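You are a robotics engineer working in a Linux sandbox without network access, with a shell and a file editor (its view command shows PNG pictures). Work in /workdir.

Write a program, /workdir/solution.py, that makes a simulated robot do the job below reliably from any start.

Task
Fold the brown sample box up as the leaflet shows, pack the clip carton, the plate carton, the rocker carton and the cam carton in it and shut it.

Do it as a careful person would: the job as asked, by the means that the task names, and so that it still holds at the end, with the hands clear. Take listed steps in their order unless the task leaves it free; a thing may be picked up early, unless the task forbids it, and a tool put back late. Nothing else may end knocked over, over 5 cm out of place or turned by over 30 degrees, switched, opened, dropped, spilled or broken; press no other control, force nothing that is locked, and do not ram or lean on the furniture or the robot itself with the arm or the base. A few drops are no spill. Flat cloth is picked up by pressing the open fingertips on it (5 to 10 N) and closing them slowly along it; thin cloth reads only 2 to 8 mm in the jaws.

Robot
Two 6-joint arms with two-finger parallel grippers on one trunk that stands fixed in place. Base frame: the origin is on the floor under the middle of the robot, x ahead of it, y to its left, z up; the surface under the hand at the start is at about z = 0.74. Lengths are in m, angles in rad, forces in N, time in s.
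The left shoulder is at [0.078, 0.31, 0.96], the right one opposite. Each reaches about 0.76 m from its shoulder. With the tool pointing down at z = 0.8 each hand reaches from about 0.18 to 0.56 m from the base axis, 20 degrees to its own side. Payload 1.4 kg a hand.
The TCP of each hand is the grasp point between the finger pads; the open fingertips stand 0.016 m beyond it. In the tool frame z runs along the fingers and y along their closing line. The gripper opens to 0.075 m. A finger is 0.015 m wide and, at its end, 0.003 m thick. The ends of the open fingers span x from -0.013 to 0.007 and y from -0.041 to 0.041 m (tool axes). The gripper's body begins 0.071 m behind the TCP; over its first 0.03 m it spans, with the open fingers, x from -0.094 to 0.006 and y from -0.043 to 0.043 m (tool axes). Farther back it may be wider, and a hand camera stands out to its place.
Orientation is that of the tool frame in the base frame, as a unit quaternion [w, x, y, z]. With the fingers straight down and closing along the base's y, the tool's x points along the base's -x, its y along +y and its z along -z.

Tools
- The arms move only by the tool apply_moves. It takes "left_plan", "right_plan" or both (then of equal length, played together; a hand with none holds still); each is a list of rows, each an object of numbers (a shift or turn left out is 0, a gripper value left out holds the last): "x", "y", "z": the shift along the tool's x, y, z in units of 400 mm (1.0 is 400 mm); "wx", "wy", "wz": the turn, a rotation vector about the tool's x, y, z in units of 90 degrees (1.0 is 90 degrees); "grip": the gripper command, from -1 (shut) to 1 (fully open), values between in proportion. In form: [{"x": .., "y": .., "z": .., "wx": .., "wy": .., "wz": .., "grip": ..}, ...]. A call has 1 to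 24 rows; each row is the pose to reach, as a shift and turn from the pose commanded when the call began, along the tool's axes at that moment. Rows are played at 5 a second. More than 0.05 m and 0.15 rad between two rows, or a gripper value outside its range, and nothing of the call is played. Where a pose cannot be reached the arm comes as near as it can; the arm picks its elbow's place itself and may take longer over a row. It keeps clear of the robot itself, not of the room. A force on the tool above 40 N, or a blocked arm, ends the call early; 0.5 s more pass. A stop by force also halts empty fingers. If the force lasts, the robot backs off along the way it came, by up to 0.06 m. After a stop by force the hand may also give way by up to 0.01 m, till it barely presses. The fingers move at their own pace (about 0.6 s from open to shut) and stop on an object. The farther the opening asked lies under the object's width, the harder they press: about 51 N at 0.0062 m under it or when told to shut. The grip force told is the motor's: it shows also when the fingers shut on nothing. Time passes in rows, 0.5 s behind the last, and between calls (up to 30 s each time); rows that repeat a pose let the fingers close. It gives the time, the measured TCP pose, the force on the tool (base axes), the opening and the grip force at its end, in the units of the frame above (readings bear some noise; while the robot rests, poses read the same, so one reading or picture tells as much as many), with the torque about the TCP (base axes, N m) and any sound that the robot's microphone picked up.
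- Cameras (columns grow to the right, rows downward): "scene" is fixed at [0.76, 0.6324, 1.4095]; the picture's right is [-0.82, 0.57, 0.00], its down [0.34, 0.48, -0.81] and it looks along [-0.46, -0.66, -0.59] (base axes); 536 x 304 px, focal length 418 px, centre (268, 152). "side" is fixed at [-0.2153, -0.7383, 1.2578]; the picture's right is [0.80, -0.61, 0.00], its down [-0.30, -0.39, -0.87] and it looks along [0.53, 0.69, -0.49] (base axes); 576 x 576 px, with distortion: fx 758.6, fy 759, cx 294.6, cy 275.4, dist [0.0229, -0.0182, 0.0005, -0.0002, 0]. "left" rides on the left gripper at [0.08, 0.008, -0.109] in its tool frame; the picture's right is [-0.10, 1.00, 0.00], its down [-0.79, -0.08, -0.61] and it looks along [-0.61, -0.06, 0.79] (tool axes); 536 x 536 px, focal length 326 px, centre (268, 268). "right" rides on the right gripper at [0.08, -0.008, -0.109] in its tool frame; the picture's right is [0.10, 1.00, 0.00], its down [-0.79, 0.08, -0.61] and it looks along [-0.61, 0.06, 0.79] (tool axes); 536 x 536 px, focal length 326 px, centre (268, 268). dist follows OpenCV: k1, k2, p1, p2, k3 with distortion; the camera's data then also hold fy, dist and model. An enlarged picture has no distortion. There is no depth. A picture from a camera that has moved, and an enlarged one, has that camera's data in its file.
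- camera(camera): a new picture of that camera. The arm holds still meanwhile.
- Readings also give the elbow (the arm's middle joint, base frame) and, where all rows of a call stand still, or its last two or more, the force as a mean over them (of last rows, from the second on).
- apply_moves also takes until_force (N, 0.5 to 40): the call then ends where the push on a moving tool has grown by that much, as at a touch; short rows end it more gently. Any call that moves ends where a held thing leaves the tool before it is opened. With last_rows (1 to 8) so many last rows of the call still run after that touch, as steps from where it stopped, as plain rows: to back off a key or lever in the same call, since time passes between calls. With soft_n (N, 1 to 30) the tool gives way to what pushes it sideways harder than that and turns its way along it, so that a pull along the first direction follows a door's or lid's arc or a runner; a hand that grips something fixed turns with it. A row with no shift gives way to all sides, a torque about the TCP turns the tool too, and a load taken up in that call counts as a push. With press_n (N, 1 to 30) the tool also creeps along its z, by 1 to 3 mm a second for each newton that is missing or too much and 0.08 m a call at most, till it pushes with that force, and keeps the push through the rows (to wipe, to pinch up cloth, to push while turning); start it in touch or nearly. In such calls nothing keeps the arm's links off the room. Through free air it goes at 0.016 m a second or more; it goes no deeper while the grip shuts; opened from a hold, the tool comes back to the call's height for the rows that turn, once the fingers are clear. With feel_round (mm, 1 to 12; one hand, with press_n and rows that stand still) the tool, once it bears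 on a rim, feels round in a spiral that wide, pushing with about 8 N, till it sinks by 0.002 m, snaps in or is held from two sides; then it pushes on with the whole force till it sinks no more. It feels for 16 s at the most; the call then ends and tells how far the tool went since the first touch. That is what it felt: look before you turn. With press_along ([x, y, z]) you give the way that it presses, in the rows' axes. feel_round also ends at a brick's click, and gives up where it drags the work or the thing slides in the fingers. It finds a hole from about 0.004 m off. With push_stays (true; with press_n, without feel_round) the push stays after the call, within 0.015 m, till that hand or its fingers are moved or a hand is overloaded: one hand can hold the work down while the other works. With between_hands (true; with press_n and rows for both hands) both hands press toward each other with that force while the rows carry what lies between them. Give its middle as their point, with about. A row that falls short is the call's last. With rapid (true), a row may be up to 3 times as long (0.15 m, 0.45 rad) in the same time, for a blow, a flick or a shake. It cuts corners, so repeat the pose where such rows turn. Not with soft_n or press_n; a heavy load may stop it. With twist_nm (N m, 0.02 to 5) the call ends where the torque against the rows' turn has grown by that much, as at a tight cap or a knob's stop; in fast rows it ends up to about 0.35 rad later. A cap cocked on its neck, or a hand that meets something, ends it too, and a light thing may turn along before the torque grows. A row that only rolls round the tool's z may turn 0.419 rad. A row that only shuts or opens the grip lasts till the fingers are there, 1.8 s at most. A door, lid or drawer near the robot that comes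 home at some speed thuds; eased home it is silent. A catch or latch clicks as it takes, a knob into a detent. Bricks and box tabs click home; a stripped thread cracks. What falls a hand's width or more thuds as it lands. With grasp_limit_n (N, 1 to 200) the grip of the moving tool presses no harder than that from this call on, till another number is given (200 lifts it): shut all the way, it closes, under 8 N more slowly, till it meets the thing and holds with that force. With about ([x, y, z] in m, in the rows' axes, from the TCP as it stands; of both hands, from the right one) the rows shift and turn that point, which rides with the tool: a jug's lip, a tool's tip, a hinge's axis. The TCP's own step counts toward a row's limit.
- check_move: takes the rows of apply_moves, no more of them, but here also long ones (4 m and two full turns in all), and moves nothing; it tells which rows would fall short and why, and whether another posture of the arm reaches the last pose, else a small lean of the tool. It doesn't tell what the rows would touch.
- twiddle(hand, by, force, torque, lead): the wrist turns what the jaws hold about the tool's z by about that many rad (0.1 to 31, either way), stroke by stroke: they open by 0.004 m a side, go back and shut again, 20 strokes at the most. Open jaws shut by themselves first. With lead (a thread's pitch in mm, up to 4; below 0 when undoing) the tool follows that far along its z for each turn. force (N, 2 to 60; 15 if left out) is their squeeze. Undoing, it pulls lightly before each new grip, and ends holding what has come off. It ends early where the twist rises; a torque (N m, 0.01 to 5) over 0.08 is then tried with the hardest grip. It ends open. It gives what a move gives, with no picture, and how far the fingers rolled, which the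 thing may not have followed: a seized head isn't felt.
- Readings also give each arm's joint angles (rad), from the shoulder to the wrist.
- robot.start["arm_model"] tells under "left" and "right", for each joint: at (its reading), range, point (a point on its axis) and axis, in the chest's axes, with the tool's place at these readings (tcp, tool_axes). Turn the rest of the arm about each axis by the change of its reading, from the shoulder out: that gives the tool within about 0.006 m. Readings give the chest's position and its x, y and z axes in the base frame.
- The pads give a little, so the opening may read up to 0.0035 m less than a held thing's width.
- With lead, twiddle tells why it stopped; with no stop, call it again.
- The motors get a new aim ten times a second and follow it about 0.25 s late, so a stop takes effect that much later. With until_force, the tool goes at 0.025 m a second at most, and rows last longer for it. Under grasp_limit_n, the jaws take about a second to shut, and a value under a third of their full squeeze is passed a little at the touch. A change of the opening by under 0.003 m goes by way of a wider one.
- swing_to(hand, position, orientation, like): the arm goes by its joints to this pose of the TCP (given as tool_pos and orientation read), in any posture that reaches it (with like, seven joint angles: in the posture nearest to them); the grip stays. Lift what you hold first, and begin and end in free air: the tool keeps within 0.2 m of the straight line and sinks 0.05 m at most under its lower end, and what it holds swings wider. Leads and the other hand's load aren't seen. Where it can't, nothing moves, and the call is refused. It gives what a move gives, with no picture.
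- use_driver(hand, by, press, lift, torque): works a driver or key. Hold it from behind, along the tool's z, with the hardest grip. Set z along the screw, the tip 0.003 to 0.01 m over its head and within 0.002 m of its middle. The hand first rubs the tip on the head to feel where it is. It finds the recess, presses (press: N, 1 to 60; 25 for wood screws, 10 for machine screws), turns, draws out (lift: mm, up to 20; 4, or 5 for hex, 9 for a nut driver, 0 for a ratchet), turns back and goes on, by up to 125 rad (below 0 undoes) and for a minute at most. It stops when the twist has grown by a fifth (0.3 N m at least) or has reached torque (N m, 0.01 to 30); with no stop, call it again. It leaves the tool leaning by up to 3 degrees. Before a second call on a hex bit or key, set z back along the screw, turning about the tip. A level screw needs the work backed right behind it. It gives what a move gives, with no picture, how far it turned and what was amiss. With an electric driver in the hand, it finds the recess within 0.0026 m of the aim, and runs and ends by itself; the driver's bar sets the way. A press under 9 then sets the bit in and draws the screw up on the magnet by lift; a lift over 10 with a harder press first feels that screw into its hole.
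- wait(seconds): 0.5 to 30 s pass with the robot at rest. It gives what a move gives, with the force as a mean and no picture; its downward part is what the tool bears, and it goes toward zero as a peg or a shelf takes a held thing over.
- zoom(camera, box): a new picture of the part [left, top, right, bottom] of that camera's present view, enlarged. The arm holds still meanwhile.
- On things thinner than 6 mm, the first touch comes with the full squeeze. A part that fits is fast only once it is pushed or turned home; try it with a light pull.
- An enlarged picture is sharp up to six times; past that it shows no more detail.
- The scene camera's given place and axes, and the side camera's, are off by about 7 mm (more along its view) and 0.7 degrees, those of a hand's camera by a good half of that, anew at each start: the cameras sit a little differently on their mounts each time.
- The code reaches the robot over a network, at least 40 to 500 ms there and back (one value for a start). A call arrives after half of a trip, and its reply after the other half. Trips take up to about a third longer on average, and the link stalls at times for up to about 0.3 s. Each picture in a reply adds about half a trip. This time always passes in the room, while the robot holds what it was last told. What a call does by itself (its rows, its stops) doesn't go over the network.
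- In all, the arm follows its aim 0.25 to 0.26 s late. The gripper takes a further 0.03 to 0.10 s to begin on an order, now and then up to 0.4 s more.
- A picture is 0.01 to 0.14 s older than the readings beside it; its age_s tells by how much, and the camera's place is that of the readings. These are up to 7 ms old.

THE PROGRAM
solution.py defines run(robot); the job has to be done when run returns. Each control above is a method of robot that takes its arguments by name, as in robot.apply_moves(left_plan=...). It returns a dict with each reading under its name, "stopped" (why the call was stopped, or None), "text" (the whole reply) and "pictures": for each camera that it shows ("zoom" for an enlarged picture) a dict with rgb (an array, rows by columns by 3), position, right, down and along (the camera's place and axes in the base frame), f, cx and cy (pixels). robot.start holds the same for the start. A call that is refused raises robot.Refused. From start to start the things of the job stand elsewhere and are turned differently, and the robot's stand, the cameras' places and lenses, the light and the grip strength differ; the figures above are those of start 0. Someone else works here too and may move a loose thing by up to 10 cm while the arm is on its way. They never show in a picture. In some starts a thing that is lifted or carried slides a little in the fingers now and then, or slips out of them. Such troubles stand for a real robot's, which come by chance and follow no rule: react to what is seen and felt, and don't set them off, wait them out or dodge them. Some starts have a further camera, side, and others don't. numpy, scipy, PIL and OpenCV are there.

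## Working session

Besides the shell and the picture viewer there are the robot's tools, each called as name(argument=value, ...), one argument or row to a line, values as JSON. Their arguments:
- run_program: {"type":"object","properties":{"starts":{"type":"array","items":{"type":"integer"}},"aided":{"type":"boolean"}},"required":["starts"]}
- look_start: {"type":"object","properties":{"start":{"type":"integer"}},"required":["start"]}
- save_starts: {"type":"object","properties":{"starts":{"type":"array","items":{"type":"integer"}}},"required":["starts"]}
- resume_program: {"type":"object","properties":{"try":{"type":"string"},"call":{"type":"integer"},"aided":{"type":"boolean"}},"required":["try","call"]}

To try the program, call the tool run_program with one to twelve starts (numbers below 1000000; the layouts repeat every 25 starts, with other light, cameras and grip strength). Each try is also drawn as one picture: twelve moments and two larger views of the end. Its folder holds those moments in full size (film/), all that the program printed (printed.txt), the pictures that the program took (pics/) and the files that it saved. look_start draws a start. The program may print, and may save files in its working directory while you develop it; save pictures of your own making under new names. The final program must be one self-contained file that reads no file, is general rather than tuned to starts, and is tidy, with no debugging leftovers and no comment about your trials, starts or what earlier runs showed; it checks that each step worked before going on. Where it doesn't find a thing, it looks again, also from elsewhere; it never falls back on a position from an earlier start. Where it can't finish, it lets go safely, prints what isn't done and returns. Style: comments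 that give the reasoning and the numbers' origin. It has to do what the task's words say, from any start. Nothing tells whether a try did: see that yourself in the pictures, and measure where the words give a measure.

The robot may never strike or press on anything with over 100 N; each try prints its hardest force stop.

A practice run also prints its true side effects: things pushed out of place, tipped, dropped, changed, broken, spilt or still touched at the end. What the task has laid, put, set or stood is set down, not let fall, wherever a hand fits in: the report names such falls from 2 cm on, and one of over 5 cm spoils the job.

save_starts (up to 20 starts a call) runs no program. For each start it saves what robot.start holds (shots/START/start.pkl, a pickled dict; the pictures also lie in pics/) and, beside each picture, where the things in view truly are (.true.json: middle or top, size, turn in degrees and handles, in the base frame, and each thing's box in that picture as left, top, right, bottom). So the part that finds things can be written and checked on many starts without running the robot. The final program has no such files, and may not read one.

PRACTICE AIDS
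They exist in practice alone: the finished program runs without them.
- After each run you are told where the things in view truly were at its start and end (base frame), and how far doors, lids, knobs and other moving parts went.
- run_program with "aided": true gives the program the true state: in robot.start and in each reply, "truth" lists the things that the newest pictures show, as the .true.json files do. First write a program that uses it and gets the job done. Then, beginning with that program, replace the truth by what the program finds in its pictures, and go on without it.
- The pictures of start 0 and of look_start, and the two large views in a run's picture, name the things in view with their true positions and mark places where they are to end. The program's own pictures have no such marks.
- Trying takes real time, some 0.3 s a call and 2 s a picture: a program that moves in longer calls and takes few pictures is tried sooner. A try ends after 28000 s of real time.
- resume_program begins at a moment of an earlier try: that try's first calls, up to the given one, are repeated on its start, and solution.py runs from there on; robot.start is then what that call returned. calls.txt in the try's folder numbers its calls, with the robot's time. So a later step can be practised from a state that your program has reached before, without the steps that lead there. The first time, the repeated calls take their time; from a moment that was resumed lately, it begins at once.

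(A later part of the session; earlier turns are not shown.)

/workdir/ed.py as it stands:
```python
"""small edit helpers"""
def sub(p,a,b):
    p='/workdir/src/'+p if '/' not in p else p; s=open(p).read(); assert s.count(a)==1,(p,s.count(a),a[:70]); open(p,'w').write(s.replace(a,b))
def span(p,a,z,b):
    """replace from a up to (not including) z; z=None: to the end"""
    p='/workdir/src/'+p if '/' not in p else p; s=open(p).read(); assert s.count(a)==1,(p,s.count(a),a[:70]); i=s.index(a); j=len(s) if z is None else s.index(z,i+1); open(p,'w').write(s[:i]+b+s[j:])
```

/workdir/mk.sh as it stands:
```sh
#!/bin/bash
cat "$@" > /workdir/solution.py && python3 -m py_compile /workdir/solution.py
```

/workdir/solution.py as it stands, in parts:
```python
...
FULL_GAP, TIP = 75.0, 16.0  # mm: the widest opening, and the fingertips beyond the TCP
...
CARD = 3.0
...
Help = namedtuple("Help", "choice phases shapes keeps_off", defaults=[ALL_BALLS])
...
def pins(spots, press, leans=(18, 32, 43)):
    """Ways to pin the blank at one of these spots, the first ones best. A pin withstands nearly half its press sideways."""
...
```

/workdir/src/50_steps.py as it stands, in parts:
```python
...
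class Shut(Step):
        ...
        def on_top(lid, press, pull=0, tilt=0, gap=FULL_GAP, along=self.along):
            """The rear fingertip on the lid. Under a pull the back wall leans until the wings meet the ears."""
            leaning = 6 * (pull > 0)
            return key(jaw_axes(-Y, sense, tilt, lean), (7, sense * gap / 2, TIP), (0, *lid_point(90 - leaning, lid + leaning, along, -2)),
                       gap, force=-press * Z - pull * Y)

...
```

```bash
cd /workdir; sed -n 64,283p src/60_sight.py; sed -n '/^def slip_of/,/^def spots_of/p' src/60_sight.py
```

```text
    def sees(self, points):
        pixels, depths = self.arm.project(self.camera, points)
        return (sample(self.free, pixels) > 0.99) & (depths > 0.05) & (unit(self.camera[:3, 3] - points)[:, 2] > 0.45)

    def pixels(self, points):
        return self.arm.project(self.camera, points)[0]

    def unhidden(self, other):
        """1 where the robot doesn't hide the table."""
        free, own = np.ones(self.warm.shape, np.uint8), self.arm.balls
        free[PALM_ROW:] = 0
        ring = np.array([heading(angle)[:2] for angle in range(0, 360, 30)])
        blots = [(own[finger], RADII[finger] + 0.004) for finger in np.arange(FINGERS.stop).reshape(2, -1)]
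        blots += [(centre[None], radius + 0.015) for centre, radius in [*zip(other.balls, RADII), *zip(own[-6:], RADII[-6:])]]
        for centres, radii in blots:
            pixels, depths = self.arm.project(self.camera, centres)
            if depths.min() > 0.03:
                fill(free, (pixels[:, None] + (self.arm.focal * radii / depths)[:, None, None] * ring).reshape(-1, 2), 0)
        beam = np.array(list(itertools.product(*np.linspace(*BEAM, 12).T)))
        pixels, depths = self.arm.project(self.camera, beam)
        if depths.max() > 0.03:
            fill(free, pixels[depths > 0.03], 0)
        return free

    def silhouette(self, solids, fine=1):
        """A mask of some convex solids, with so many cells to a pixel."""
        mask = np.zeros(np.multiply(self.free.shape, fine), np.uint8)
        for corners in solids:
            fill(mask, (self.pixels(corners) + 0.5) * fine - 0.5)
        return mask

    def covered(self, evidence, solids):
        """The sum of some evidence over what these solids would cover."""
        return sum_over(self.silhouette(solids), evidence)

    def offset(self, solids, reach):
        """By how many pixels, up to reach, the card lies off these solids."""
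        padded = np.pad(self.card[::2, ::2], reach // 2)
        scores = cv2.matchTemplate(padded, self.silhouette(solids)[::2, ::2].astype(np.float32), cv2.TM_CCORR)
        return 2.0 * (np.array(cv2.minMaxLoc(scores)[3]) - reach // 2)

    def match(self, box, folds, reach, shift=0):
        """Find the box's outline against the table, within reach pixels of where it is expected.

        Returns which of the EDGES were found, the pixels where, and the outline's normals there.
        """
        pixels, ahead = np.moveaxis(self.pixels(np.vstack(folded(box, folds, EDGES))).reshape(-1, 2, 2), 1, 0)
        normals, mask = unit(ahead - pixels)[:, ::-1] * (1, -1), self.silhouette(folded(box, folds), 4)
        beside = np.array([sample(mask, (pixels + 0.5 + d * normals) * 4 - 0.5) for d in (-5, -0.4, 0.4, 5)]) > 0.5
        outward = beside[:2].any(0).astype(int) - beside[2:].any(0)
        which = np.flatnonzero(outward)
        pixels, normals = pixels[which] + shift, normals[which] * outward[which, None]
        steps = np.arange(-reach - 4, reach + 4.1, 0.5)
        across = pixels[:, None] + steps[:, None] * normals[:, None]
        warm, card = sample(self.warm, across), sample(self.card, across)
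        i = np.arange(8, len(steps) - 8)
        plain = (card[:, i - 8] > 0) & (card[:, i - 5] > 0) & (card[:, i + 8] < -0.9) & (warm[:, i + 8] < 0.25)
        crossing = plain & (warm[:, i] >= 0.45) & (warm[:, i + 1] < 0.45)
        found = np.flatnonzero(crossing.any(1))
        j = i[np.where(crossing, np.abs(steps[i]), np.inf).argmin(1)][found]
        distance = steps[j] + 0.5 * (warm[found, j] - 0.45) / (warm[found, j] - warm[found, j + 1])
        return which[found], pixels[found] + distance[:, None] * normals[found], normals[found]


def rim_points(box, folds):
    return np.vstack(folded(box, folds, EDGES))[::2]


def misfit(views, matches, points):
    """How many pixels these rim points lie off the places where they were found."""
    return np.concatenate([dot(view.pixels(points[which]) - pixels, normals)
                           for view, (which, pixels, normals) in zip(views, matches)])


def adjust(residuals, start, expected, spread, scale):
    """Robust least squares for numbers that are known beforehand to within a spread.

    Neighbouring edge points err alike, so about nine of them count as one measurement good to scale pixels.
    Returns the numbers and the spread that they have afterwards.
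    """
    x = (start - expected) / spread
    for _ in range(2):
        r = residuals(expected + x * spread)
        J = np.array([(residuals(expected + (x + step) * spread) - r) / 0.01 for step in 0.01 * np.eye(len(x))]).T
        change = np.zeros(len(x))
        for width in scale * np.array((8, 4, 2, 1.5, 1.5, 1.5)):
            weighted = J.T / (1 + ((r + J @ change) / width) ** 2) / (9 * scale ** 2)
            covariance = inv(weighted @ J + np.eye(len(x)))
            change = -covariance @ (weighted @ r + x)
        x = x + change
    return expected + x * spread, spread * np.sqrt(np.diag(covariance))


def calibrate(arms, views, matches, box, scale):
    """Fit both arms' errors and the flat blank's place to its outline in many views. Returns that place."""
    def residuals(numbers):
        for arm, errors in zip(arms.values(), numbers[3:].reshape(2, 4, 6)):
            arm.set_errors(errors)
            own = [view for view in views if view.arm is arm]
            for view, camera in zip(own, arm.camera_pose(np.array([view.q for view in own]))):
                view.camera = camera
        return misfit(views, matches, apply(on_table(*numbers[:3]), rim))

    rim = rim_points(np.eye(4), FLAT)
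    start = np.r_[place_of(box), np.ravel([arm.errors for arm in arms.values()])]
    best, _ = adjust(residuals, start, np.r_[start[:3], np.tile(USUAL_ERRORS.ravel(), 2)],
                     np.r_[0.05, 0.05, 10, np.tile(ERROR_SPREAD.ravel(), 2)], scale)
    residuals(best)
    return on_table(*best[:3])


# ---------------------------------------------------------------- the table from above

CELL, CORNER = 0.005, np.array([-0.2, -0.9])
CELLS = np.moveaxis(np.indices((260, 370)), 0, -1) * CELL + CORNER


def from_above(views, image_of, height=0.0):
    """The mean of the views' images of a level plane, as a map of CELLS, and where any has that plane in clear sight."""
    points = np.c_[CELLS.reshape(-1, 2), np.full(CELLS.size // 2, TABLE + height)]
    seen = [view.sees(points) for view in views]
    total = sum(sample(np.float32(image_of(view)), view.pixels(points)) * sight for view, sight in zip(views, seen))
    return np.float32(total / np.maximum(sum(seen), 1)).reshape(CELLS.shape[:2]), sum(seen).reshape(CELLS.shape[:2]) > 0


def cells_of(points):
    """Where points lie in such a map, as its column and row."""
    return ((points[..., :2] - CORNER) / CELL)[..., ::-1]


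def footprint(solids):
    mask = np.zeros(CELLS.shape[:2], np.uint8)
    for corners in solids:
        fill(mask, cells_of(corners))
    return mask > 0


def distance_to(mask):
    return ndimage.distance_transform_edt(~mask) * CELL if mask.any() else np.ones(mask.shape)


def patches_of(mask, cells):
    """The connected parts of a mask that have so many cells at least."""
    labels, _ = ndimage.label(mask)
    return [labels == i for i, size in enumerate(np.bincount(labels.ravel())) if i and size >= cells]


def find_box(views, folds, yaws):
    """Where the box's shape covers the most card, and the share of that shape which is seen to be card."""
    card, best = from_above(views, lambda view: view.card, 0.005)[0], (-1, None)
    for yaw in yaws:
        shape = footprint(folded(on_table(*CELLS[65, 65], yaw), folds))[:131, :131]
        rim = (distance_to(shape) < 0.02) & ~shape
        scores = cv2.filter2D(card, -1, shape - 0.5 * rim, borderType=cv2.BORDER_CONSTANT) / (shape.sum() + 0.5 * rim.sum())
        if scores.max() > best[0]:
            best = scores.max(), on_table(*CELLS.reshape(-1, 2)[scores.argmax()], yaw)
    return best[::-1]


class Unknown:
    """Stands for the ground until it has been seen: anything ahead may be as tall as the leaflet,
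    and a wall may stand just beyond the hands' working range."""

    @staticmethod
    def distance(points):
        x, y, z = np.moveaxis(points, -1, 0)
        return np.minimum(np.maximum(z - TABLE - Ground.LEAFLET_HEIGHT, 0.3 - x), 0.68 - np.hypot(x, y))


class Ground:
    """The table's outline, the things on it that are to stay as they are, and the wall behind it."""

    LEAFLET_HEIGHT, LEAFLET_LEAN, CLUTTER_HEIGHT = 0.27, 33, 0.035

    def __init__(self, views, box, own_things):
        share, seen = from_above(views, lambda view: view.table)
        table = ndimage.binary_opening(share > 0.25, iterations=2)
        own = distance_to(footprint(own_things)) <= 0.02
        outline = footprint([CELLS[table & max(patches_of(table | own, 1), key=np.count_nonzero)]])
        self.inside = distance_to(~outline) - distance_to(outline)
        foreign = (self.inside > 0.015) & seen & ~own
        clutter = foreign & (share < 0.3)
        large = sorted(patches_of(clutter, 400), key=lambda patch: cdist(CELLS[patch], [box[:2, 3]]).min())
        # Small shiny things mirror the table's colour, and show by their edges alone.
        plain, _ = from_above(views, lambda view: cv2.dilate(view.ridges, np.ones((3, 3))) < 0, 0.005)
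        small = foreign & (plain < 0.4) & (distance_to(sum(large, np.zeros_like(table))) > 0.03)
        clutter = sum(patches_of(small, 5), clutter)
        self.to_clutter, self.to_tall = distance_to(clutter), distance_to(sum(large[1:], np.zeros_like(table)))
        self.leaflets = [self.foot_of(CELLS[patch], box) for patch in large[:1]]
        # The wall runs along that edge of the table which lies behind the leaflet.
        behind = bearing(self.leaflets[0][0][:, 0]) if large else 0
        self.to_wall = heading(behind + wrap(cv2.minAreaRect(np.float32(CELLS[outline]))[2] - behind, 90))
        self.wall = (CELLS[outline] @ self.to_wall[:2]).max()

    @staticmethod
    def foot_of(cells, box):
        """The frame and the length of the leaflet's foot: its longest straight border that faces the box."""
        feet = []
        for angle in range(-90, 90):
            behind, along = ((cells - box[:2, 3]) @ heading(a)[:2] for a in (angle, angle + 90))
            border = along[behind < behind.min() + 0.02]
            middle = (behind.min(), (border.min() + border.max()) / 2, 0)
            feet.append((len(border) * (behind.min() > 0), on_table(*box[:2, 3], angle) @ pose(p=middle), np.ptp(border)))
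        return max(feet, key=lambda foot: foot[0])[1:]

    def on_table(self, points):
        """How far points lie inside the table's outline."""
        return sample(self.inside, cells_of(points))

    def clearance(self, points):
        """How far points on the table lie from all that stands on it."""
        return sample(self.to_clutter, cells_of(points))

    def distance(self, points):
        """How far points in the air lie from it. The leaflet leans back; other large things count as upright."""
        height = points[..., 2] - TABLE
        distance = np.minimum.reduce([np.maximum(self.clearance(points), height - self.CLUTTER_HEIGHT),
                                      np.maximum(sample(self.to_tall, cells_of(points)), height - self.LEAFLET_HEIGHT),
                                      self.wall - 0.01 - points @ self.to_wall])
        for foot, length in self.leaflets:
def slip_of(view, name, held):
    """How far a carton has slid along the jaws from its pose in the tool frame. Up to 4 mm are the picture's own error."""
    evidence, tool = np.float32((2.0 * view.hulls[name] - 1) * view.free), view.arm.pose
    corners, along = apply(tool @ held, CARTON_CORNERS), unit(np.cross(Z, tool[:3, 1]))
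    slip = climb(lambda slip: view.covered(evidence, [corners + slip * along]), [0], [0.004], 3)[0]
    return slip * (abs(slip) > 0.004) * along


def spots_of(views, name):
```

```bash
cd /workdir; sed -n '299,302p;394,397p' src/50_steps.py
```

```text
        self.back = folds["back wall"]
        ways = self.ways((1, -1), (90, -90), (18, 30))
        helps = [Help(pins(((-30, 15, CARD), (30, 15, CARD)), 18), None, [{**folds, "back wall": up} for up in (0, 10, 20, 30, self.UP + 5)])]
        super().__init__("back wall", folds, {"back wall": 20}, ways, helps)
            above, down = raised(behind(self.back, 0, 35), 45), [behind(self.back, 0, 12)]
            raising = [behind(angle, push) for angle, push in np.linspace((self.back, 1), (90, 3.5), 6)]
            wings = [on_top(60, press, -0.9 * press, -40, gap, along) for press, gap, along in np.linspace((3.5, 4, 25), (2, FULL_GAP, 109), 6)]
        slid = self.along - 8  # the rear tip slides back as the flap gives
```

```bash
cd /workdir; cat > e_tmp.py <<'EOF'
from ed import *
S='src/50_steps.py'
sub(S,'''        helps = [Help(pins(((-30, 15, CARD), (30, 15, CARD)), 18), None, [{**folds, "back wall": up} for up in (0, 10, 20, 30, self.UP + 5)])]
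''','''        shapes = [{**folds, "back wall": up} for up in (0, 10, 20, 30, self.UP + 5)]
        helps = [Help(pins(((-30, 15, CARD), (30, 15, CARD)), 18), None, shapes)]
''')
sub(S,'''            wings = [on_top(60, press, -0.9 * press, -40, gap, along) for press, gap, along in np.linspace((3.5, 4, 25), (2, FULL_GAP, 109), 6)]
''','''            wings = [on_top(60, press, -0.9 * press, -40, gap, along)
                     for press, gap, along in np.linspace((3.5, 4, 25), (2, FULL_GAP, 109), 6)]
''')
EOF
python3 e_tmp.py; ./mk.sh src/*.py; cp -r src old/src_v12; wc solution.py; grep -n "open(\|truth\|pickle" solution.py; python3 -m pyflakes solution.py 2>&1 | head
```

```text
  2642  17076 135705 solution.py
python3.13: No module named pyflakes
```

run_program(
  starts=[300,301,302,303,304,305,306,307,308,309,310,311],
)

```text
start 300: the program ran to its end; ended at 1977 s after 1053 calls; force stops 0; side effects: none; picture: runs/079_start300/film.png
truly, at the start (base frame, m): brown sample box middle [0.317, -0.194, 0.741], turned 133.0 degrees; clip carton middle [0.49, -0.001, 0.75], turned 163.0 degrees; brown sample box inside top [0.315, -0.195, 0.743], turned 133.0 degrees; plate carton middle [0.35, 0.058, 0.75], turned -57.0 degrees; rocker carton middle [0.539, 0.073, 0.75], turned -168.0 degrees; cam carton middle [0.445, 0.105, 0.75], turned 134.0 degrees; brown sample box right front ear middle [0.325, -0.052, 0.741], turned to -0.0 degrees (shut 90.0, open 0.0); brown sample box right side middle [0.25, -0.121, 0.741], turned to 0.0 degrees (shut 90.0, open 0.0); brown sample box back wall middle [0.244, -0.261, 0.741], turned to -0.0 degrees (shut 90.0, open 0.0); brown sample box right back ear middle [0.177, -0.188,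 0.741], turned to 0.0 degrees (shut 90.0, open 0.0); brown sample box front wall middle [0.39, -0.127, 0.741], turned to -0.0 degrees (shut 90.0, open 0.0); brown sample box left side middle [0.384, -0.267, 0.741], turned to 0.0 degrees (shut 90.0, open 0.0); brown sample box wall top middle [0.409, -0.109, 0.741], turned to -0.0 degrees (shut 90.0, open 0.0); brown sample box left back ear middle [0.311, -0.333, 0.741], turned to 0.0 degrees (shut 90.0, open 0.0); brown sample box inner wall middle [0.428, -0.092, 0.741], turned to 0.0 degrees (shut 90.0, open 0.0); brown sample box lid middle [0.174, -0.325, 0.741], turned to 0.0 degrees (shut 90.0, open 0.0)
truly, at the end (base frame, m): brown sample box middle [0.358, 0.029, 0.741], turned -172.0 degrees; clip carton middle [0.317, 0.049, 0.753], turned -174.0 degrees; brown sample box inside top [0.359, 0.027, 0.743], turned -172.0 degrees; plate carton middle [0.383, 0.06, 0.753], turned 7.0 degrees; rocker carton middle [0.396, 0.001, 0.753], turned -173.0 degrees; cam carton middle [0.334, -0.008, 0.753], turned 8.0 degrees; leaflet middle [0.533, -0.297, 0.873], turned -137.0 degrees; brown sample box wall top middle [0.349, 0.102, 0.787], turned to 90.2 degrees (shut 90.0, open 0.0); brown sample box front wall middle [0.348, 0.105, 0.764], turned to 89.3 degrees (shut 90.0, open 0.0); brown sample box left front ear middle [0.397, 0.108, 0.764], turned to 89.6 degrees (shut 90.0, open 0.0); brown sample box inner wall middle [0.349, 0.098, 0.764], turned to 88.9 degrees (shut 90.0, open 0.0); brown sample box right front ear middle [0.301, 0.095, 0.764], turned to 89.6 degrees (shut 90.0, open 0.0); brown sample box lid flap middle [0.35, 0.094, 0.766], turned to 86.0 degrees (shut 90.0, open 0.0); cap nut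 middle [0.612, 0.308, 0.748], turned -135.0 degrees; brown sample box right back ear middle [0.317, -0.05, 0.764], turned to 90.6 degrees (shut 90.0, open 0.0); brown sample box back wall middle [0.369, -0.048, 0.764], turned to 87.4 degrees (shut 90.0, open 0.0)
truly, parts that move: brown sample box right front ear turns from 90 (shut) to 0 (open) degrees: -0 at the start, -1.4 to 169 on the way, 89.6 at the end; brown sample box right side turns from 90 (shut) to 0 (open) degrees: 0 at the start, 0 to 135.6 on the way, 89.4 at the end; brown sample box back wall turns from 90 (shut) to 0 (open) degrees: -0 at the start, -0.3 to 87.4 on the way, 87.4 at the end; brown sample box right back ear turns from 90 (shut) to 0 (open) degrees: 0 at the start, -1.4 to 172 on the way, 90.6 at the end; brown sample box front wall turns from 90 (shut) to 0 (open) degrees: -0 at the start, -0.1 to 93 on the way, 89.3 at the end; brown sample box left side turns from 90 (shut) to 0 (open) degrees: 0 at the start, 0 to 132 on the way, 89.4 at the end; brown sample box wall top turns from 90 (shut) to 0 (open) degrees: -0 at the start, -0.1 to 97.5 on the way, 90.2 at the end; brown sample box left back ear turns from 90 (shut) to 0 (open) degrees: 0 at the start, -0.1 to 172 on the way, 90.6 at the end
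Setback at the cam carton: the fingers did not get to their place (down)
Setback at the cam carton: the fingers did not get to their place (down)
Setback at the cam carton: the fingers did not get to their place (down)
The box is folded, packed and shut.

start 301: the program ran to its end; ended at 1629 s after 995 calls; force stops 4, the hardest at 40 N; side effects: none; picture: runs/079_start301/film.png
truly, at the start (base frame, m): brown sample box middle [0.363, -0.128, 0.741], turned 132.0 degrees; clip carton middle [0.607, 0.066, 0.75], turned 123.0 degrees; brown sample box inside top [0.362, -0.129, 0.743], turned 132.0 degrees; plate carton middle [0.458, 0.108, 0.75], turned -107.0 degrees; rocker carton middle [0.611, -0.043, 0.75], turned 123.0 degrees; cam carton middle [0.587, 0.16, 0.75], turned -11.0 degrees; brown sample box right side middle [0.297, -0.054, 0.741], turned to 0.0 degrees (shut 90.0, open 0.0); brown sample box back wall middle [0.289, -0.194, 0.741], turned to -0.0 degrees (shut 90.0, open 0.0); brown sample box right back ear middle [0.224, -0.12, 0.741], turned to 0.0 degrees (shut 90.0, open 0.0); brown sample box front wall middle [0.437, -0.062, 0.741], turned to -0.0 degrees (shut 90.0, open 0.0); brown sample box left side middle [0.429, -0.202, 0.741], turned to 0.0 degrees (shut 90.0, open 0.0); brown sample box right front ear middle [0.373, 0.013, 0.741], turned to -0.0 degrees (shut 90.0, open 0.0); brown sample box left back ear middle [0.356, -0.268, 0.741], turned to 0.0 degrees (shut 90.0, open 0.0); brown sample box wall top middle [0.456, -0.045, 0.741], turned to -0.0 degrees (shut 90.0, open 0.0); brown sample box lid middle [0.219, -0.257, 0.741], turned to 0.0 degrees (shut 90.0, open 0.0); brown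 sample box right lid wing middle [0.158, -0.193, 0.741], turned to 0.0 degrees (shut 90.0, open 0.0)
truly, at the end (base frame, m): brown sample box middle [0.361, 0.012, 0.741], turned -179.0 degrees; clip carton middle [0.328, -0.024, 0.753], turned 1.0 degrees; brown sample box inside top [0.361, 0.011, 0.743], turned -179.0 degrees; plate carton middle [0.329, 0.036, 0.753], turned 0.0 degrees; rocker carton middle [0.394, -0.021, 0.753], turned -180.0 degrees; cam carton middle [0.398, 0.038, 0.753], turned -1.0 degrees; leaflet middle [0.614, -0.276, 0.873], turned -136.0 degrees; brown sample box wall top middle [0.36, 0.086, 0.787], turned to 87.6 degrees (shut 90.0, open 0.0); brown sample box front wall middle [0.36, 0.089, 0.764], turned to 89.3 degrees (shut 90.0, open 0.0); brown sample box right front ear middle [0.312, 0.085, 0.764], turned to 89.6 degrees (shut 90.0, open 0.0); brown sample box inner wall middle [0.36, 0.082, 0.765], turned to 91.5 degrees (shut 90.0, open 0.0); brown sample box lid flap middle [0.36, 0.078, 0.766], turned to 86.2 degrees (shut 90.0, open 0.0); brown sample box left front ear middle [0.408, 0.086, 0.764], turned to 89.6 degrees (shut 90.0, open 0.0); brown sample box back wall middle [0.361, -0.065, 0.764], turned to 87.5 degrees (shut 90.0, open 0.0); brown sample box right back ear middle [0.31, -0.062, 0.764], turned to 89.5 degrees (shut 90.0, open 0.0); brown sample box left back ear middle [0.413, -0.06, 0.764], turned to 89.5 degrees (shut 90.0, open 0.0)
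truly, parts that move: brown sample box right side turns from 90 (shut) to 0 (open) degrees: 0 at the start, 0 to 134.5 on the way, 89.3 at the end; brown sample box back wall turns from 90 (shut) to 0 (open) degrees: -0 at the start, -0.4 to 87.5 on the way, 87.5 at the end; brown sample box right back ear turns from 90 (shut) to 0 (open) degrees: 0 at the start, -1.7 to 172 on the way, 89.5 at the end; brown sample box front wall turns from 90 (shut) to 0 (open) degrees: -0 at the start, -0.1 to 92 on the way, 89.3 at the end; brown sample box left side turns from 90 (shut) to 0 (open) degrees: 0 at the start, 0 to 127.8 on the way, 89.3 at the end; brown sample box right front ear turns from 90 (shut) to 0 (open) degrees: -0 at the start, -1.4 to 167 on the way, 89.6 at the end; brown sample box left back ear turns from 90 (shut) to 0 (open) degrees: 0 at the start, 0 to 172 on the way, 89.5 at the end; brown sample box wall top turns from 90 (shut) to 0 (open) degrees: -0 at the start, -0.1 to 89.5 on the way, 87.6 at the end
Setback at the right side: stopped in row 3 (right hand): the force on the tool passed its limit at 40 N (the readings are from after the stop); the commanded pose is now the measured one
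Setback at the left side: stopped in row 6 (right hand): the force on the tool passed its limit at 40 N (the readings are from after the stop); the commanded pose is now the measured one
Setback at the right lid wing: stopped in row 2 (right hand): the force on the tool passed its limit at 40 N (the readings are from after the stop); the commanded pose is now the measured one
Setback at the right lid wing: stopped in row 2 (right hand): the force on the tool passed its limit at 40 N (the readings are from after the stop); the commanded pose is now the measured one
The box is folded, packed and shut.

start 302: the program ran to its end; ended at 1672 s after 976 calls; force stops 0; side effects: none; picture: runs/079_start302/film.png
truly, at the start (base frame, m): brown sample box middle [0.364, -0.184, 0.741], turned 180.0 degrees; clip carton middle [0.63, 0.226, 0.75], turned 122.0 degrees; brown sample box inside top [0.364, -0.186, 0.743], turned 180.0 degrees; plate carton middle [0.537, 0.124, 0.75], turned -75.0 degrees; rocker carton middle [0.395, 0.051, 0.75], turned -22.0 degrees; cam carton middle [0.465, 0.154, 0.75], turned -69.0 degrees; cap nut middle [0.365, 0.41, 0.748], turned -90.0 degrees; brown sample box right front ear middle [0.266, -0.082, 0.741], turned to -0.0 degrees (shut 90.0, open 0.0); cap nut middle [0.365, 0.35, 0.748], turned -90.0 degrees; brown sample box right side middle [0.265, -0.183, 0.741], turned to -0.0 degrees (shut 90.0, open 0.0); module grid middle [0.37, 0.58, 0.744], turned -89.0 degrees; brown sample box front wall middle [0.365, -0.085, 0.741], turned to -0.0 degrees (shut 90.0, open 0.0); lamp lens middle [0.43, 0.41, 0.746], turned -90.0 degrees; brown sample box wall top middle [0.365, -0.059, 0.741],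 turned to -0.0 degrees (shut 90.0, open 0.0); brown sample box inner wall middle [0.365, -0.033, 0.741], turned to 0.0 degrees (shut 90.0, open 0.0); dimmer knob middle [0.43, 0.35, 0.747], turned -90.0 degrees
truly, at the end (base frame, m): brown sample box middle [0.339, -0.211, 0.741], turned -162.0 degrees; clip carton middle [0.32, -0.246, 0.753], turned 18.0 degrees; brown sample box inside top [0.339, -0.212, 0.743], turned -162.0 degrees; plate carton middle [0.372, -0.232, 0.753], turned -162.0 degrees; rocker carton middle [0.303, -0.194, 0.753], turned -162.0 degrees; cam carton middle [0.361, -0.175, 0.753], turned -162.0 degrees; brown sample box right back ear middle [0.312, -0.296, 0.764], turned to 89.5 degrees (shut 90.0, open 0.0); brown sample box back wall middle [0.362, -0.284, 0.764], turned to 89.7 degrees (shut 90.0, open 0.0); cap nut middle [0.365, 0.35, 0.748], turned -90.0 degrees; cap nut middle [0.365, 0.41, 0.748], turned -90.0 degrees; brown sample box lid middle [0.341, -0.216, 0.785], turned to 91.6 degrees (shut 90.0, open 0.0); brown sample box right lid wing middle [0.271, -0.235, 0.768], turned to 90.2 degrees (shut 90.0, open 0.0); brown sample box left back ear middle [0.409, -0.265, 0.763], turned to 89.6 degrees (shut 90.0, open 0.0); dimmer knob middle [0.43, 0.35, 0.747], turned -90.0 degrees; lamp lens middle [0.43, 0.41, 0.746], turned -90.0 degrees; brown sample box right side middle [0.266, -0.234, 0.764], turned to 89.2 degrees (shut 90.0, open 0.0)
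truly, parts that move: brown sample box right front ear turns from 90 (shut) to 0 (open) degrees: -0 at the start, -0 to 156.3 on the way, 89.6 at the end; brown sample box right side turns from 90 (shut) to 0 (open) degrees: -0 at the start, -0 to 124.2 on the way, 89.2 at the end; brown sample box front wall turns from 90 (shut) to 0 (open) degrees: -0 at the start, -0.1 to 92.1 on the way, 89.4 at the end; brown sample box wall top turns from 90 (shut) to 0 (open) degrees: -0 at the start, -0.2 to 89.4 on the way, 87.3 at the end; brown sample box inner wall turns from 90 (shut) to 0 (open) degrees: 0 at the start, 0 to 122.4 on the way, 91.7 at the end; brown sample box left back ear turns from 90 (shut) to 0 (open) degrees: 0 at the start, 0 to 172 on the way, 89.6 at the end; brown sample box back wall turns from 90 (shut) to 0 (open) degrees: -0 at the start, -0.3 to 89.7 on the way, 89.7 at the end; brown sample box left side turns from 90 (shut) to 0 (open) degrees: -0 at the start, -0 to 125.4 on the way, 91.6 at the end
Setback at the plate carton: the fingers did not get to their place (down)
The box is folded, packed and shut.

start 303: the program ran to its end; ended at 1756 s after 1037 calls; force stops 1, the hardest at 40 N; side effects: none; picture: runs/079_start303/film.png
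truly, at the start (base frame, m): brown sample box middle [0.295, -0.117, 0.741], turned 119.0 degrees; clip carton middle [0.612, -0.006, 0.75], turned 136.0 degrees; brown sample box inside top [0.294, -0.118, 0.743], turned 119.0 degrees; plate carton middle [0.389, 0.11, 0.75], turned -55.0 degrees; rocker carton middle [0.489, 0.144, 0.75], turned 148.0 degrees; cam carton middle [0.522, 0.076, 0.75], turned 50.0 degrees; brown sample box right side middle [0.247, -0.03, 0.741], turned to 0.0 degrees (shut 90.0, open 0.0); brown sample box back wall middle [0.208, -0.164, 0.741], turned to -0.0 degrees (shut 90.0, open 0.0); brown sample box right back ear middle [0.161, -0.077, 0.741], turned to 0.0 degrees (shut 90.0, open 0.0); brown sample box right front ear middle [0.337, 0.019, 0.741], turned to -0.0 degrees (shut 90.0, open 0.0); brown sample box front wall middle [0.382, -0.069, 0.741], turned to -0.0 degrees (shut 90.0, open 0.0); brown sample box left side middle [0.343, -0.204, 0.741], turned to 0.0 degrees (shut 90.0, open 0.0); brown sample box wall top middle [0.405, -0.057, 0.741], turned to -0.0 degrees (shut 90.0, open 0.0); brown sample box left back ear middle [0.256, -0.251, 0.741], turned to 0.0 degrees (shut 90.0, open 0.0); brown sample box lid middle [0.126, -0.21, 0.741], turned to 0.0 degrees (shut 90.0, open 0.0); brown sample box inner wall middle [0.427, -0.044, 0.741], turned to 0.0 degrees (shut 90.0, open 0.0)
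truly, at the end (base frame, m): brown sample box middle [0.397, 0.09, 0.741], turned -152.0 degrees; clip carton middle [0.411, 0.126, 0.753], turned -152.0 degrees; brown sample box inside top [0.398, 0.088, 0.743], turned -152.0 degrees; plate carton middle [0.44, 0.078, 0.753], turned 28.0 degrees; rocker carton middle [0.356, 0.092, 0.753], turned -152.0 degrees; cam carton middle [0.385, 0.045, 0.753], turned 28.0 degrees; leaflet middle [0.447, -0.387, 0.873], turned -137.0 degrees; brown sample box wall top middle [0.362, 0.155, 0.787], turned to 87.7 degrees (shut 90.0, open 0.0); brown sample box left front ear middle [0.405, 0.177, 0.764], turned to 89.6 degrees (shut 90.0, open 0.0); brown sample box front wall middle [0.361, 0.158, 0.764], turned to 89.3 degrees (shut 90.0, open 0.0); brown sample box inner wall middle [0.364, 0.152, 0.765], turned to 91.4 degrees (shut 90.0, open 0.0); brown sample box lid flap middle [0.366, 0.148, 0.765], turned to 86.0 degrees (shut 90.0, open 0.0); brown sample box right front ear middle [0.32, 0.132, 0.764], turned to 89.6 degrees (shut 90.0, open 0.0); brown sample box lid middle [0.4, 0.084, 0.785], turned to 93.7 degrees (shut 90.0, open 0.0); brown sample box left side middle [0.465, 0.126, 0.764], turned to 89.3 degrees (shut 90.0, open 0.0); brown sample box left lid wing middle [0.462, 0.12, 0.768], turned to 90.5 degrees (shut 90.0, open 0.0)
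truly, parts that move: brown sample box right side turns from 90 (shut) to 0 (open) degrees: 0 at the start, 0 to 134.2 on the way, 89.3 at the end; brown sample box back wall turns from 90 (shut) to 0 (open) degrees: -0 at the start, -0.3 to 87.6 on the way, 87.6 at the end; brown sample box right back ear turns from 90 (shut) to 0 (open) degrees: 0 at the start, -0.1 to 172 on the way, 90.1 at the end; brown sample box right front ear turns from 90 (shut) to 0 (open) degrees: -0 at the start, -0.4 to 170.6 on the way, 89.6 at the end; brown sample box front wall turns from 90 (shut) to 0 (open) degrees: -0 at the start, -0.1 to 91.9 on the way, 89.3 at the end; brown sample box left side turns from 90 (shut) to 0 (open) degrees: 0 at the start, 0 to 117.4 on the way, 89.3 at the end; brown sample box wall top turns from 90 (shut) to 0 (open) degrees: -0 at the start, -0.1 to 89.2 on the way, 87.7 at the end; brown sample box left back ear turns from 90 (shut) to 0 (open) degrees: 0 at the start, -0.1 to 172 on the way, 90.1 at the end
Setback at the left side: stopped in row 6 (right hand): the force on the tool passed its limit at 40 N (the readings are from after the stop); the commanded pose is now the measured one
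The box is folded, packed and shut.

start 304: the program ran to its end; ended at 1679 s after 1018 calls; force stops 0; side effects: none; picture: runs/079_start304/film.png
truly, at the start (base frame, m): brown sample box middle [0.409, -0.086, 0.741], turned 156.0 degrees; clip carton middle [0.741, -0.04, 0.75], turned 171.0 degrees; brown sample box inside top [0.409, -0.088, 0.743], turned 156.0 degrees; plate carton middle [0.606, 0.015, 0.75], turned 131.0 degrees; rocker carton middle [0.612, -0.086, 0.75], turned -23.0 degrees; cam carton middle [0.654, 0.162, 0.75], turned -26.0 degrees; brown sample box back wall middle [0.369, -0.177, 0.741], turned to -0.0 degrees (shut 90.0, open 0.0); brown sample box right front ear middle [0.361, 0.047, 0.741], turned to -0.0 degrees (shut 90.0, open 0.0); brown sample box right back ear middle [0.279, -0.135, 0.741], turned to 0.0 degrees (shut 90.0, open 0.0); brown sample box lid middle [0.33, -0.262, 0.741], turned to 0.0 degrees (shut 90.0, open 0.0); brown sample box left back ear middle [0.459, -0.217, 0.741], turned to 0.0 degrees (shut 90.0, open 0.0); brown sample box right side middle [0.319, -0.045, 0.741], turned to 0.0 degrees (shut 90.0, open 0.0); brown sample box right lid wing middle [0.247, -0.228, 0.741], turned to 0.0 degrees (shut 90.0, open 0.0); brown sample box left side middle [0.5, -0.127, 0.741], turned to 0.0 degrees (shut 90.0, open 0.0); brown sample box left lid wing middle [0.41, -0.302, 0.741], turned to 0.0 degrees (shut 90.0, open 0.0); brown sample box wall top middle [0.461, 0.028, 0.741], turned to -0.0 degrees (shut 90.0, open 0.0)
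truly, at the end (base frame, m): brown sample box middle [0.402, -0.062, 0.741], turned 161.0 degrees; clip carton middle [0.434, -0.045, 0.753], turned 162.0 degrees; brown sample box inside top [0.401, -0.064, 0.743], turned 161.0 degrees; plate carton middle [0.358, -0.084, 0.753], turned 161.0 degrees; rocker carton middle [0.376, -0.027, 0.753], turned 161.0 degrees; cam carton middle [0.418, -0.099, 0.753], turned -19.0 degrees; leaflet middle [0.592, -0.336, 0.873], turned -140.0 degrees; brown sample box back wall middle [0.377, -0.136, 0.764], turned to 87.3 degrees (shut 90.0, open 0.0); brown sample box left back ear middle [0.427, -0.148, 0.764], turned to 90.6 degrees (shut 90.0, open 0.0); brown sample box right back ear middle [0.33, -0.115, 0.764], turned to 90.7 degrees (shut 90.0, open 0.0); brown sample box lid middle [0.399, -0.069, 0.786], turned to 92.7 degrees (shut 90.0, open 0.0); brown sample box left lid wing middle [0.469, -0.089, 0.769], turned to 89.3 degrees (shut 90.0, open 0.0); brown sample box left side middle [0.474, -0.087, 0.764], turned to 89.2 degrees (shut 90.0, open 0.0); brown sample box right lid wing middle [0.332, -0.043, 0.769], turned to 90.8 degrees (shut 90.0, open 0.0); brown sample box right side middle [0.329, -0.038, 0.764], turned to 89.2 degrees (shut 90.0, open 0.0); brown sample box right front ear middle [0.379, 0.023, 0.764], turned to 89.6 degrees (shut 90.0, open 0.0)
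truly, parts that move: brown sample box back wall turns from 90 (shut) to 0 (open) degrees: -0 at the start, -0.3 to 87.3 on the way, 87.3 at the end; brown sample box right front ear turns from 90 (shut) to 0 (open) degrees: -0 at the start, -0.3 to 162.4 on the way, 89.6 at the end; brown sample box right back ear turns from 90 (shut) to 0 (open) degrees: 0 at the start, -0.3 to 172 on the way, 90.7 at the end; brown sample box lid turns from 90 (shut) to 0 (open) degrees: 0 at the start, -0.9 to 92.7 on the way, 92.7 at the end; brown sample box left back ear turns from 90 (shut) to 0 (open) degrees: 0 at the start, 0 to 172 on the way, 90.6 at the end; brown sample box right side turns from 90 (shut) to 0 (open) degrees: 0 at the start, 0 to 134.3 on the way, 89.2 at the end; brown sample box right lid wing turns from 90 (shut) to 0 (open) degrees: 0 at the start, 0 to 129.9 on the way, 90.8 at the end; brown sample box left side turns from 90 (shut) to 0 (open) degrees: 0 at the start, 0 to 127.1 on the way, 89.2 at the end
Setback at the clip carton: the clip carton is gone
Setback at the clip carton: the clip carton is gone
The box is folded, packed and shut.

start 305: the program ran to its end; ended at 1844 s after 942 calls; force stops 1, the hardest at 40 N; side effects: none; picture: runs/079_start305/film.png
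truly, at the start (base frame, m): brown sample box middle [0.428, -0.076, 0.741], turned 110.0 degrees; clip carton middle [0.644, 0.016, 0.75], turned -5.0 degrees; brown sample box inside top [0.427, -0.076, 0.743], turned 110.0 degrees; plate carton middle [0.539, 0.096, 0.75], turned -9.0 degrees; rocker carton middle [0.707, 0.223, 0.75], turned 46.0 degrees; cam carton middle [0.605, 0.178, 0.75], turned -88.0 degrees; brown sample box back wall middle [0.335, -0.11, 0.741], turned to -0.0 degrees (shut 90.0, open 0.0); brown sample box lid middle [0.247, -0.143, 0.741], turned to -0.0 degrees (shut 90.0, open 0.0); brown sample box right back ear middle [0.301, -0.017, 0.741], turned to 0.0 degrees (shut 90.0, open 0.0); brown sample box left back ear middle [0.37, -0.203, 0.741], turned to 0.0 degrees (shut 90.0, open 0.0); brown sample box right lid wing middle [0.213, -0.061, 0.741], turned to 0.0 degrees (shut 90.0, open 0.0); brown sample box left lid wing middle [0.276, -0.228, 0.741], turned to 0.0 degrees (shut 90.0, open 0.0); brown sample box lid flap middle [0.163, -0.174, 0.741], turned to 0.0 degrees (shut 90.0, open 0.0); brown sample box right side middle [0.394, 0.017, 0.741], turned to 0.0 degrees (shut 90.0, open 0.0); brown sample box left side middle [0.463, -0.169, 0.741], turned to -0.0 degrees (shut 90.0, open 0.0); brown sample box front wall middle [0.521, -0.041, 0.741], turned to -0.0 degrees (shut 90.0, open 0.0)
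truly, at the end (base frame, m): brown sample box middle [0.379, -0.057, 0.741], turned -172.0 degrees; clip carton middle [0.417, -0.085, 0.753], turned 8.0 degrees; brown sample box inside top [0.379, -0.059, 0.743], turned -172.0 degrees; plate carton middle [0.352, -0.094, 0.753], turned 8.0 degrees; rocker carton middle [0.401, -0.032, 0.753], turned 8.0 degrees; cam carton middle [0.346, -0.041, 0.753], turned -172.0 degrees; brown sample box right back ear middle [0.339, -0.137, 0.764], turned to 89.7 degrees (shut 90.0, open 0.0); brown sample box back wall middle [0.39, -0.134, 0.764], turned to 87.5 degrees (shut 90.0, open 0.0); brown sample box left back ear middle [0.44, -0.122, 0.764], turned to 89.5 degrees (shut 90.0, open 0.0); brown sample box right lid wing middle [0.309, -0.072, 0.767], turned to 90.9 degrees (shut 90.0, open 0.0); leaflet middle [0.646, -0.302, 0.873], turned -125.0 degrees; brown sample box lid middle [0.38, -0.064, 0.785], turned to 94.0 degrees (shut 90.0, open 0.0); brown sample box right side middle [0.303, -0.068, 0.764], turned to 89.4 degrees (shut 90.0, open 0.0); brown sample box left lid wing middle [0.45, -0.051, 0.767], turned to 90.9 degrees (shut 90.0, open 0.0); brown sample box wall top middle [0.368, 0.016, 0.787], turned to 89.2 degrees (shut 90.0, open 0.0); brown sample box left side middle [0.455, -0.046, 0.764], turned to 89.4 degrees (shut 90.0, open 0.0)
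truly, parts that move: brown sample box back wall turns from 90 (shut) to 0 (open) degrees: -0 at the start, -0.7 to 87.5 on the way, 87.5 at the end; brown sample box lid turns from 90 (shut) to 0 (open) degrees: -0 at the start, -1 to 94 on the way, 94 at the end; brown sample box right back ear turns from 90 (shut) to 0 (open) degrees: 0 at the start, 0 to 172 on the way, 89.7 at the end; brown sample box left back ear turns from 90 (shut) to 0 (open) degrees: 0 at the start, 0 to 172 on the way, 89.5 at the end; brown sample box right lid wing turns from 90 (shut) to 0 (open) degrees: 0 at the start, 0 to 120.9 on the way, 90.9 at the end; brown sample box left lid wing turns from 90 (shut) to 0 (open) degrees: 0 at the start, 0 to 124.9 on the way, 90.9 at the end; brown sample box lid flap turns from 90 (shut) to 0 (open) degrees: 0 at the start, 0 to 114.9 on the way, 85.6 at the end; brown sample box right side turns from 90 (shut) to 0 (open) degrees: 0 at the start, 0 to 123.4 on the way, 89.4 at the end
Setback at the right side: stopped in row 6 (right hand): the force on the tool passed its limit at 40 N (the readings are from after the stop); the commanded pose is now the measured one
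Setback at the box: a hand fell short
The box is folded, packed and shut.

start 306: the program ran to its end; ended at 1710 s after 904 calls; force stops 1, the hardest at 40 N; side effects: none; picture: runs/079_start306/film.png
truly, at the start (base frame, m): brown sample box middle [0.474, -0.226, 0.741], turned 176.0 degrees; clip carton middle [0.486, 0.207, 0.75], turned -140.0 degrees; brown sample box inside top [0.473, -0.228, 0.743], turned 176.0 degrees; plate carton middle [0.382, 0.039, 0.75], turned 161.0 degrees; rocker carton middle [0.537, 0.082, 0.75], turned 108.0 degrees; cam carton middle [0.512, 0.0, 0.75], turned -116.0 degrees; cap nut middle [0.365, 0.41, 0.748], turned -90.0 degrees; cap nut middle [0.365, 0.35, 0.748], turned -90.0 degrees; lamp lens middle [0.43, 0.41, 0.746], turned -90.0 degrees; brown sample box right front ear middle [0.383, -0.117, 0.741], turned to -0.0 degrees (shut 90.0, open 0.0); brown sample box right side middle [0.375, -0.219, 0.741], turned to 0.0 degrees (shut 90.0, open 0.0); module grid middle [0.37, 0.58, 0.744], turned -89.0 degrees; dimmer knob middle [0.43, 0.35, 0.747], turned -90.0 degrees; brown sample box right back ear middle [0.367, -0.317, 0.741], turned to 0.0 degrees (shut 90.0, open 0.0); rocker middle [0.505, 0.415, 0.747], turned -87.0 degrees; brown sample box front wall middle [0.481, -0.127, 0.741], turned to -0.0 degrees (shut 90.0, open 0.0)
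truly, at the end (base frame, m): brown sample box middle [0.327, -0.184, 0.741], turned -167.0 degrees; clip carton middle [0.304, -0.225, 0.753], turned -167.0 degrees; brown sample box inside top [0.328, -0.186, 0.743], turned -167.0 degrees; plate carton middle [0.295, -0.168, 0.753], turned 13.0 degrees; rocker carton middle [0.348, -0.148, 0.753], turned 14.0 degrees; cam carton middle [0.359, -0.211, 0.753], turned -166.0 degrees; brown sample box right back ear middle [0.294, -0.268, 0.764], turned to 89.8 degrees (shut 90.0, open 0.0); brown sample box back wall middle [0.345, -0.26, 0.764], turned to 87.2 degrees (shut 90.0, open 0.0); brown sample box left back ear middle [0.394, -0.244, 0.764], turned to 89.8 degrees (shut 90.0, open 0.0); brown sample box lid middle [0.329, -0.191, 0.786], turned to 92.7 degrees (shut 90.0, open 0.0); brown sample box right lid wing middle [0.259, -0.205, 0.769], turned to 91.1 degrees (shut 90.0, open 0.0); brown sample box right side middle [0.253, -0.202, 0.764], turned to 89.3 degrees (shut 90.0, open 0.0); rocker middle [0.505, 0.359, 0.747], turned -94.0 degrees; rocker middle [0.505, 0.415, 0.747], turned -87.0 degrees; brown sample box left lid wing middle [0.398, -0.172, 0.769], turned to 91.4 degrees (shut 90.0, open 0.0); rocker middle [0.505, 0.303, 0.747], turned -84.0 degrees
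truly, parts that move: brown sample box right front ear turns from 90 (shut) to 0 (open) degrees: -0 at the start, -0.4 to 167.5 on the way, 89.6 at the end; brown sample box right side turns from 90 (shut) to 0 (open) degrees: 0 at the start, 0 to 130.6 on the way, 89.3 at the end; brown sample box right back ear turns from 90 (shut) to 0 (open) degrees: 0 at the start, -0.1 to 172 on the way, 89.8 at the end; brown sample box front wall turns from 90 (shut) to 0 (open) degrees: -0 at the start, -0.2 to 91.8 on the way, 89.4 at the end; brown sample box back wall turns from 90 (shut) to 0 (open) degrees: -0 at the start, -0.3 to 87.2 on the way, 87.2 at the end; brown sample box wall top turns from 90 (shut) to 0 (open) degrees: -0 at the start, -0.2 to 85 on the way, 83.8 at the end; brown sample box left side turns from 90 (shut) to 0 (open) degrees: 0 at the start, 0 to 130.4 on the way, 89.3 at the end; brown sample box inner wall turns from 90 (shut) to 0 (open) degrees: 0 at the start, -0.2 to 121.4 on the way, 95.3 at the end
Setback at the right side: stopped in row 3 (right hand): the force on the tool passed its limit at 40 N (the readings are from after the stop); the commanded pose is now the measured one
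The box is folded, packed and shut.

start 307: the program ran to its end; ended at 1530 s after 916 calls; force stops 1, the hardest at 40 N; side effects: none; picture: runs/079_start307/film.png
truly, at the start (base frame, m): brown sample box middle [0.391, -0.185, 0.741], turned 169.0 degrees; clip carton middle [0.47, 0.06, 0.75], turned 67.0 degrees; brown sample box inside top [0.39, -0.187, 0.743], turned 169.0 degrees; plate carton middle [0.387, 0.057, 0.75], turned 42.0 degrees; rocker carton middle [0.602, 0.137, 0.75], turned -176.0 degrees; cam carton middle [0.457, 0.147, 0.75], turned -68.0 degrees; brown sample box right side middle [0.294, -0.166, 0.741], turned to -0.0 degrees (shut 90.0, open 0.0); brown sample box back wall middle [0.371, -0.283, 0.741], turned to -0.0 degrees (shut 90.0, open 0.0); brown sample box right back ear middle [0.274, -0.263, 0.741], turned to 0.0 degrees (shut 90.0, open 0.0); brown sample box front wall middle [0.41, -0.088, 0.741], turned to -0.0 degrees (shut 90.0, open 0.0); brown sample box right front ear middle [0.314, -0.066, 0.741], turned to -0.0 degrees (shut 90.0, open 0.0); brown sample box wall top middle [0.415, -0.063, 0.741], turned to 0.0 degrees (shut 90.0, open 0.0); brown sample box left side middle [0.488, -0.205, 0.741], turned to 0.0 degrees (shut 90.0, open 0.0); brown sample box inner wall middle [0.42, -0.038, 0.741], turned to 0.0 degrees (shut 90.0, open 0.0); brown sample box left back ear middle [0.468, -0.302, 0.741], turned to 0.0 degrees (shut 90.0, open 0.0); brown sample box left front ear middle [0.508, -0.105, 0.741], turned to -0.0 degrees (shut 90.0, open 0.0)
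truly, at the end (base frame, m): brown sample box middle [0.326, -0.181, 0.741], turned -170.0 degrees; clip carton middle [0.359, -0.211, 0.753], turned 10.0 degrees; brown sample box inside top [0.327, -0.182, 0.743], turned -170.0 degrees; plate carton middle [0.295, -0.16, 0.753], turned 11.0 degrees; rocker carton middle [0.297, -0.22, 0.753], turned 9.0 degrees; cam carton middle [0.351, -0.151, 0.753], turned -169.0 degrees; cap nut middle [0.365, 0.35, 0.748], turned -90.0 degrees; cap nut middle [0.365, 0.41, 0.748], turned -90.0 degrees; brown sample box right back ear middle [0.289, -0.262, 0.764], turned to 90.0 degrees (shut 90.0, open 0.0); brown sample box back wall middle [0.34, -0.257, 0.764], turned to 87.6 degrees (shut 90.0, open 0.0); dimmer knob middle [0.43, 0.35, 0.747], turned -90.0 degrees; lamp lens middle [0.43, 0.41, 0.746], turned -90.0 degrees; brown sample box left back ear middle [0.39, -0.244, 0.764], turned to 89.4 degrees (shut 90.0, open 0.0); brown sample box lid middle [0.328, -0.187, 0.785], turned to 93.4 degrees (shut 90.0, open 0.0); brown sample box right lid wing middle [0.256, -0.198, 0.768], turned to 90.2 degrees (shut 90.0, open 0.0); brown sample box right side middle [0.251, -0.194, 0.764], turned to 89.3 degrees (shut 90.0, open 0.0)
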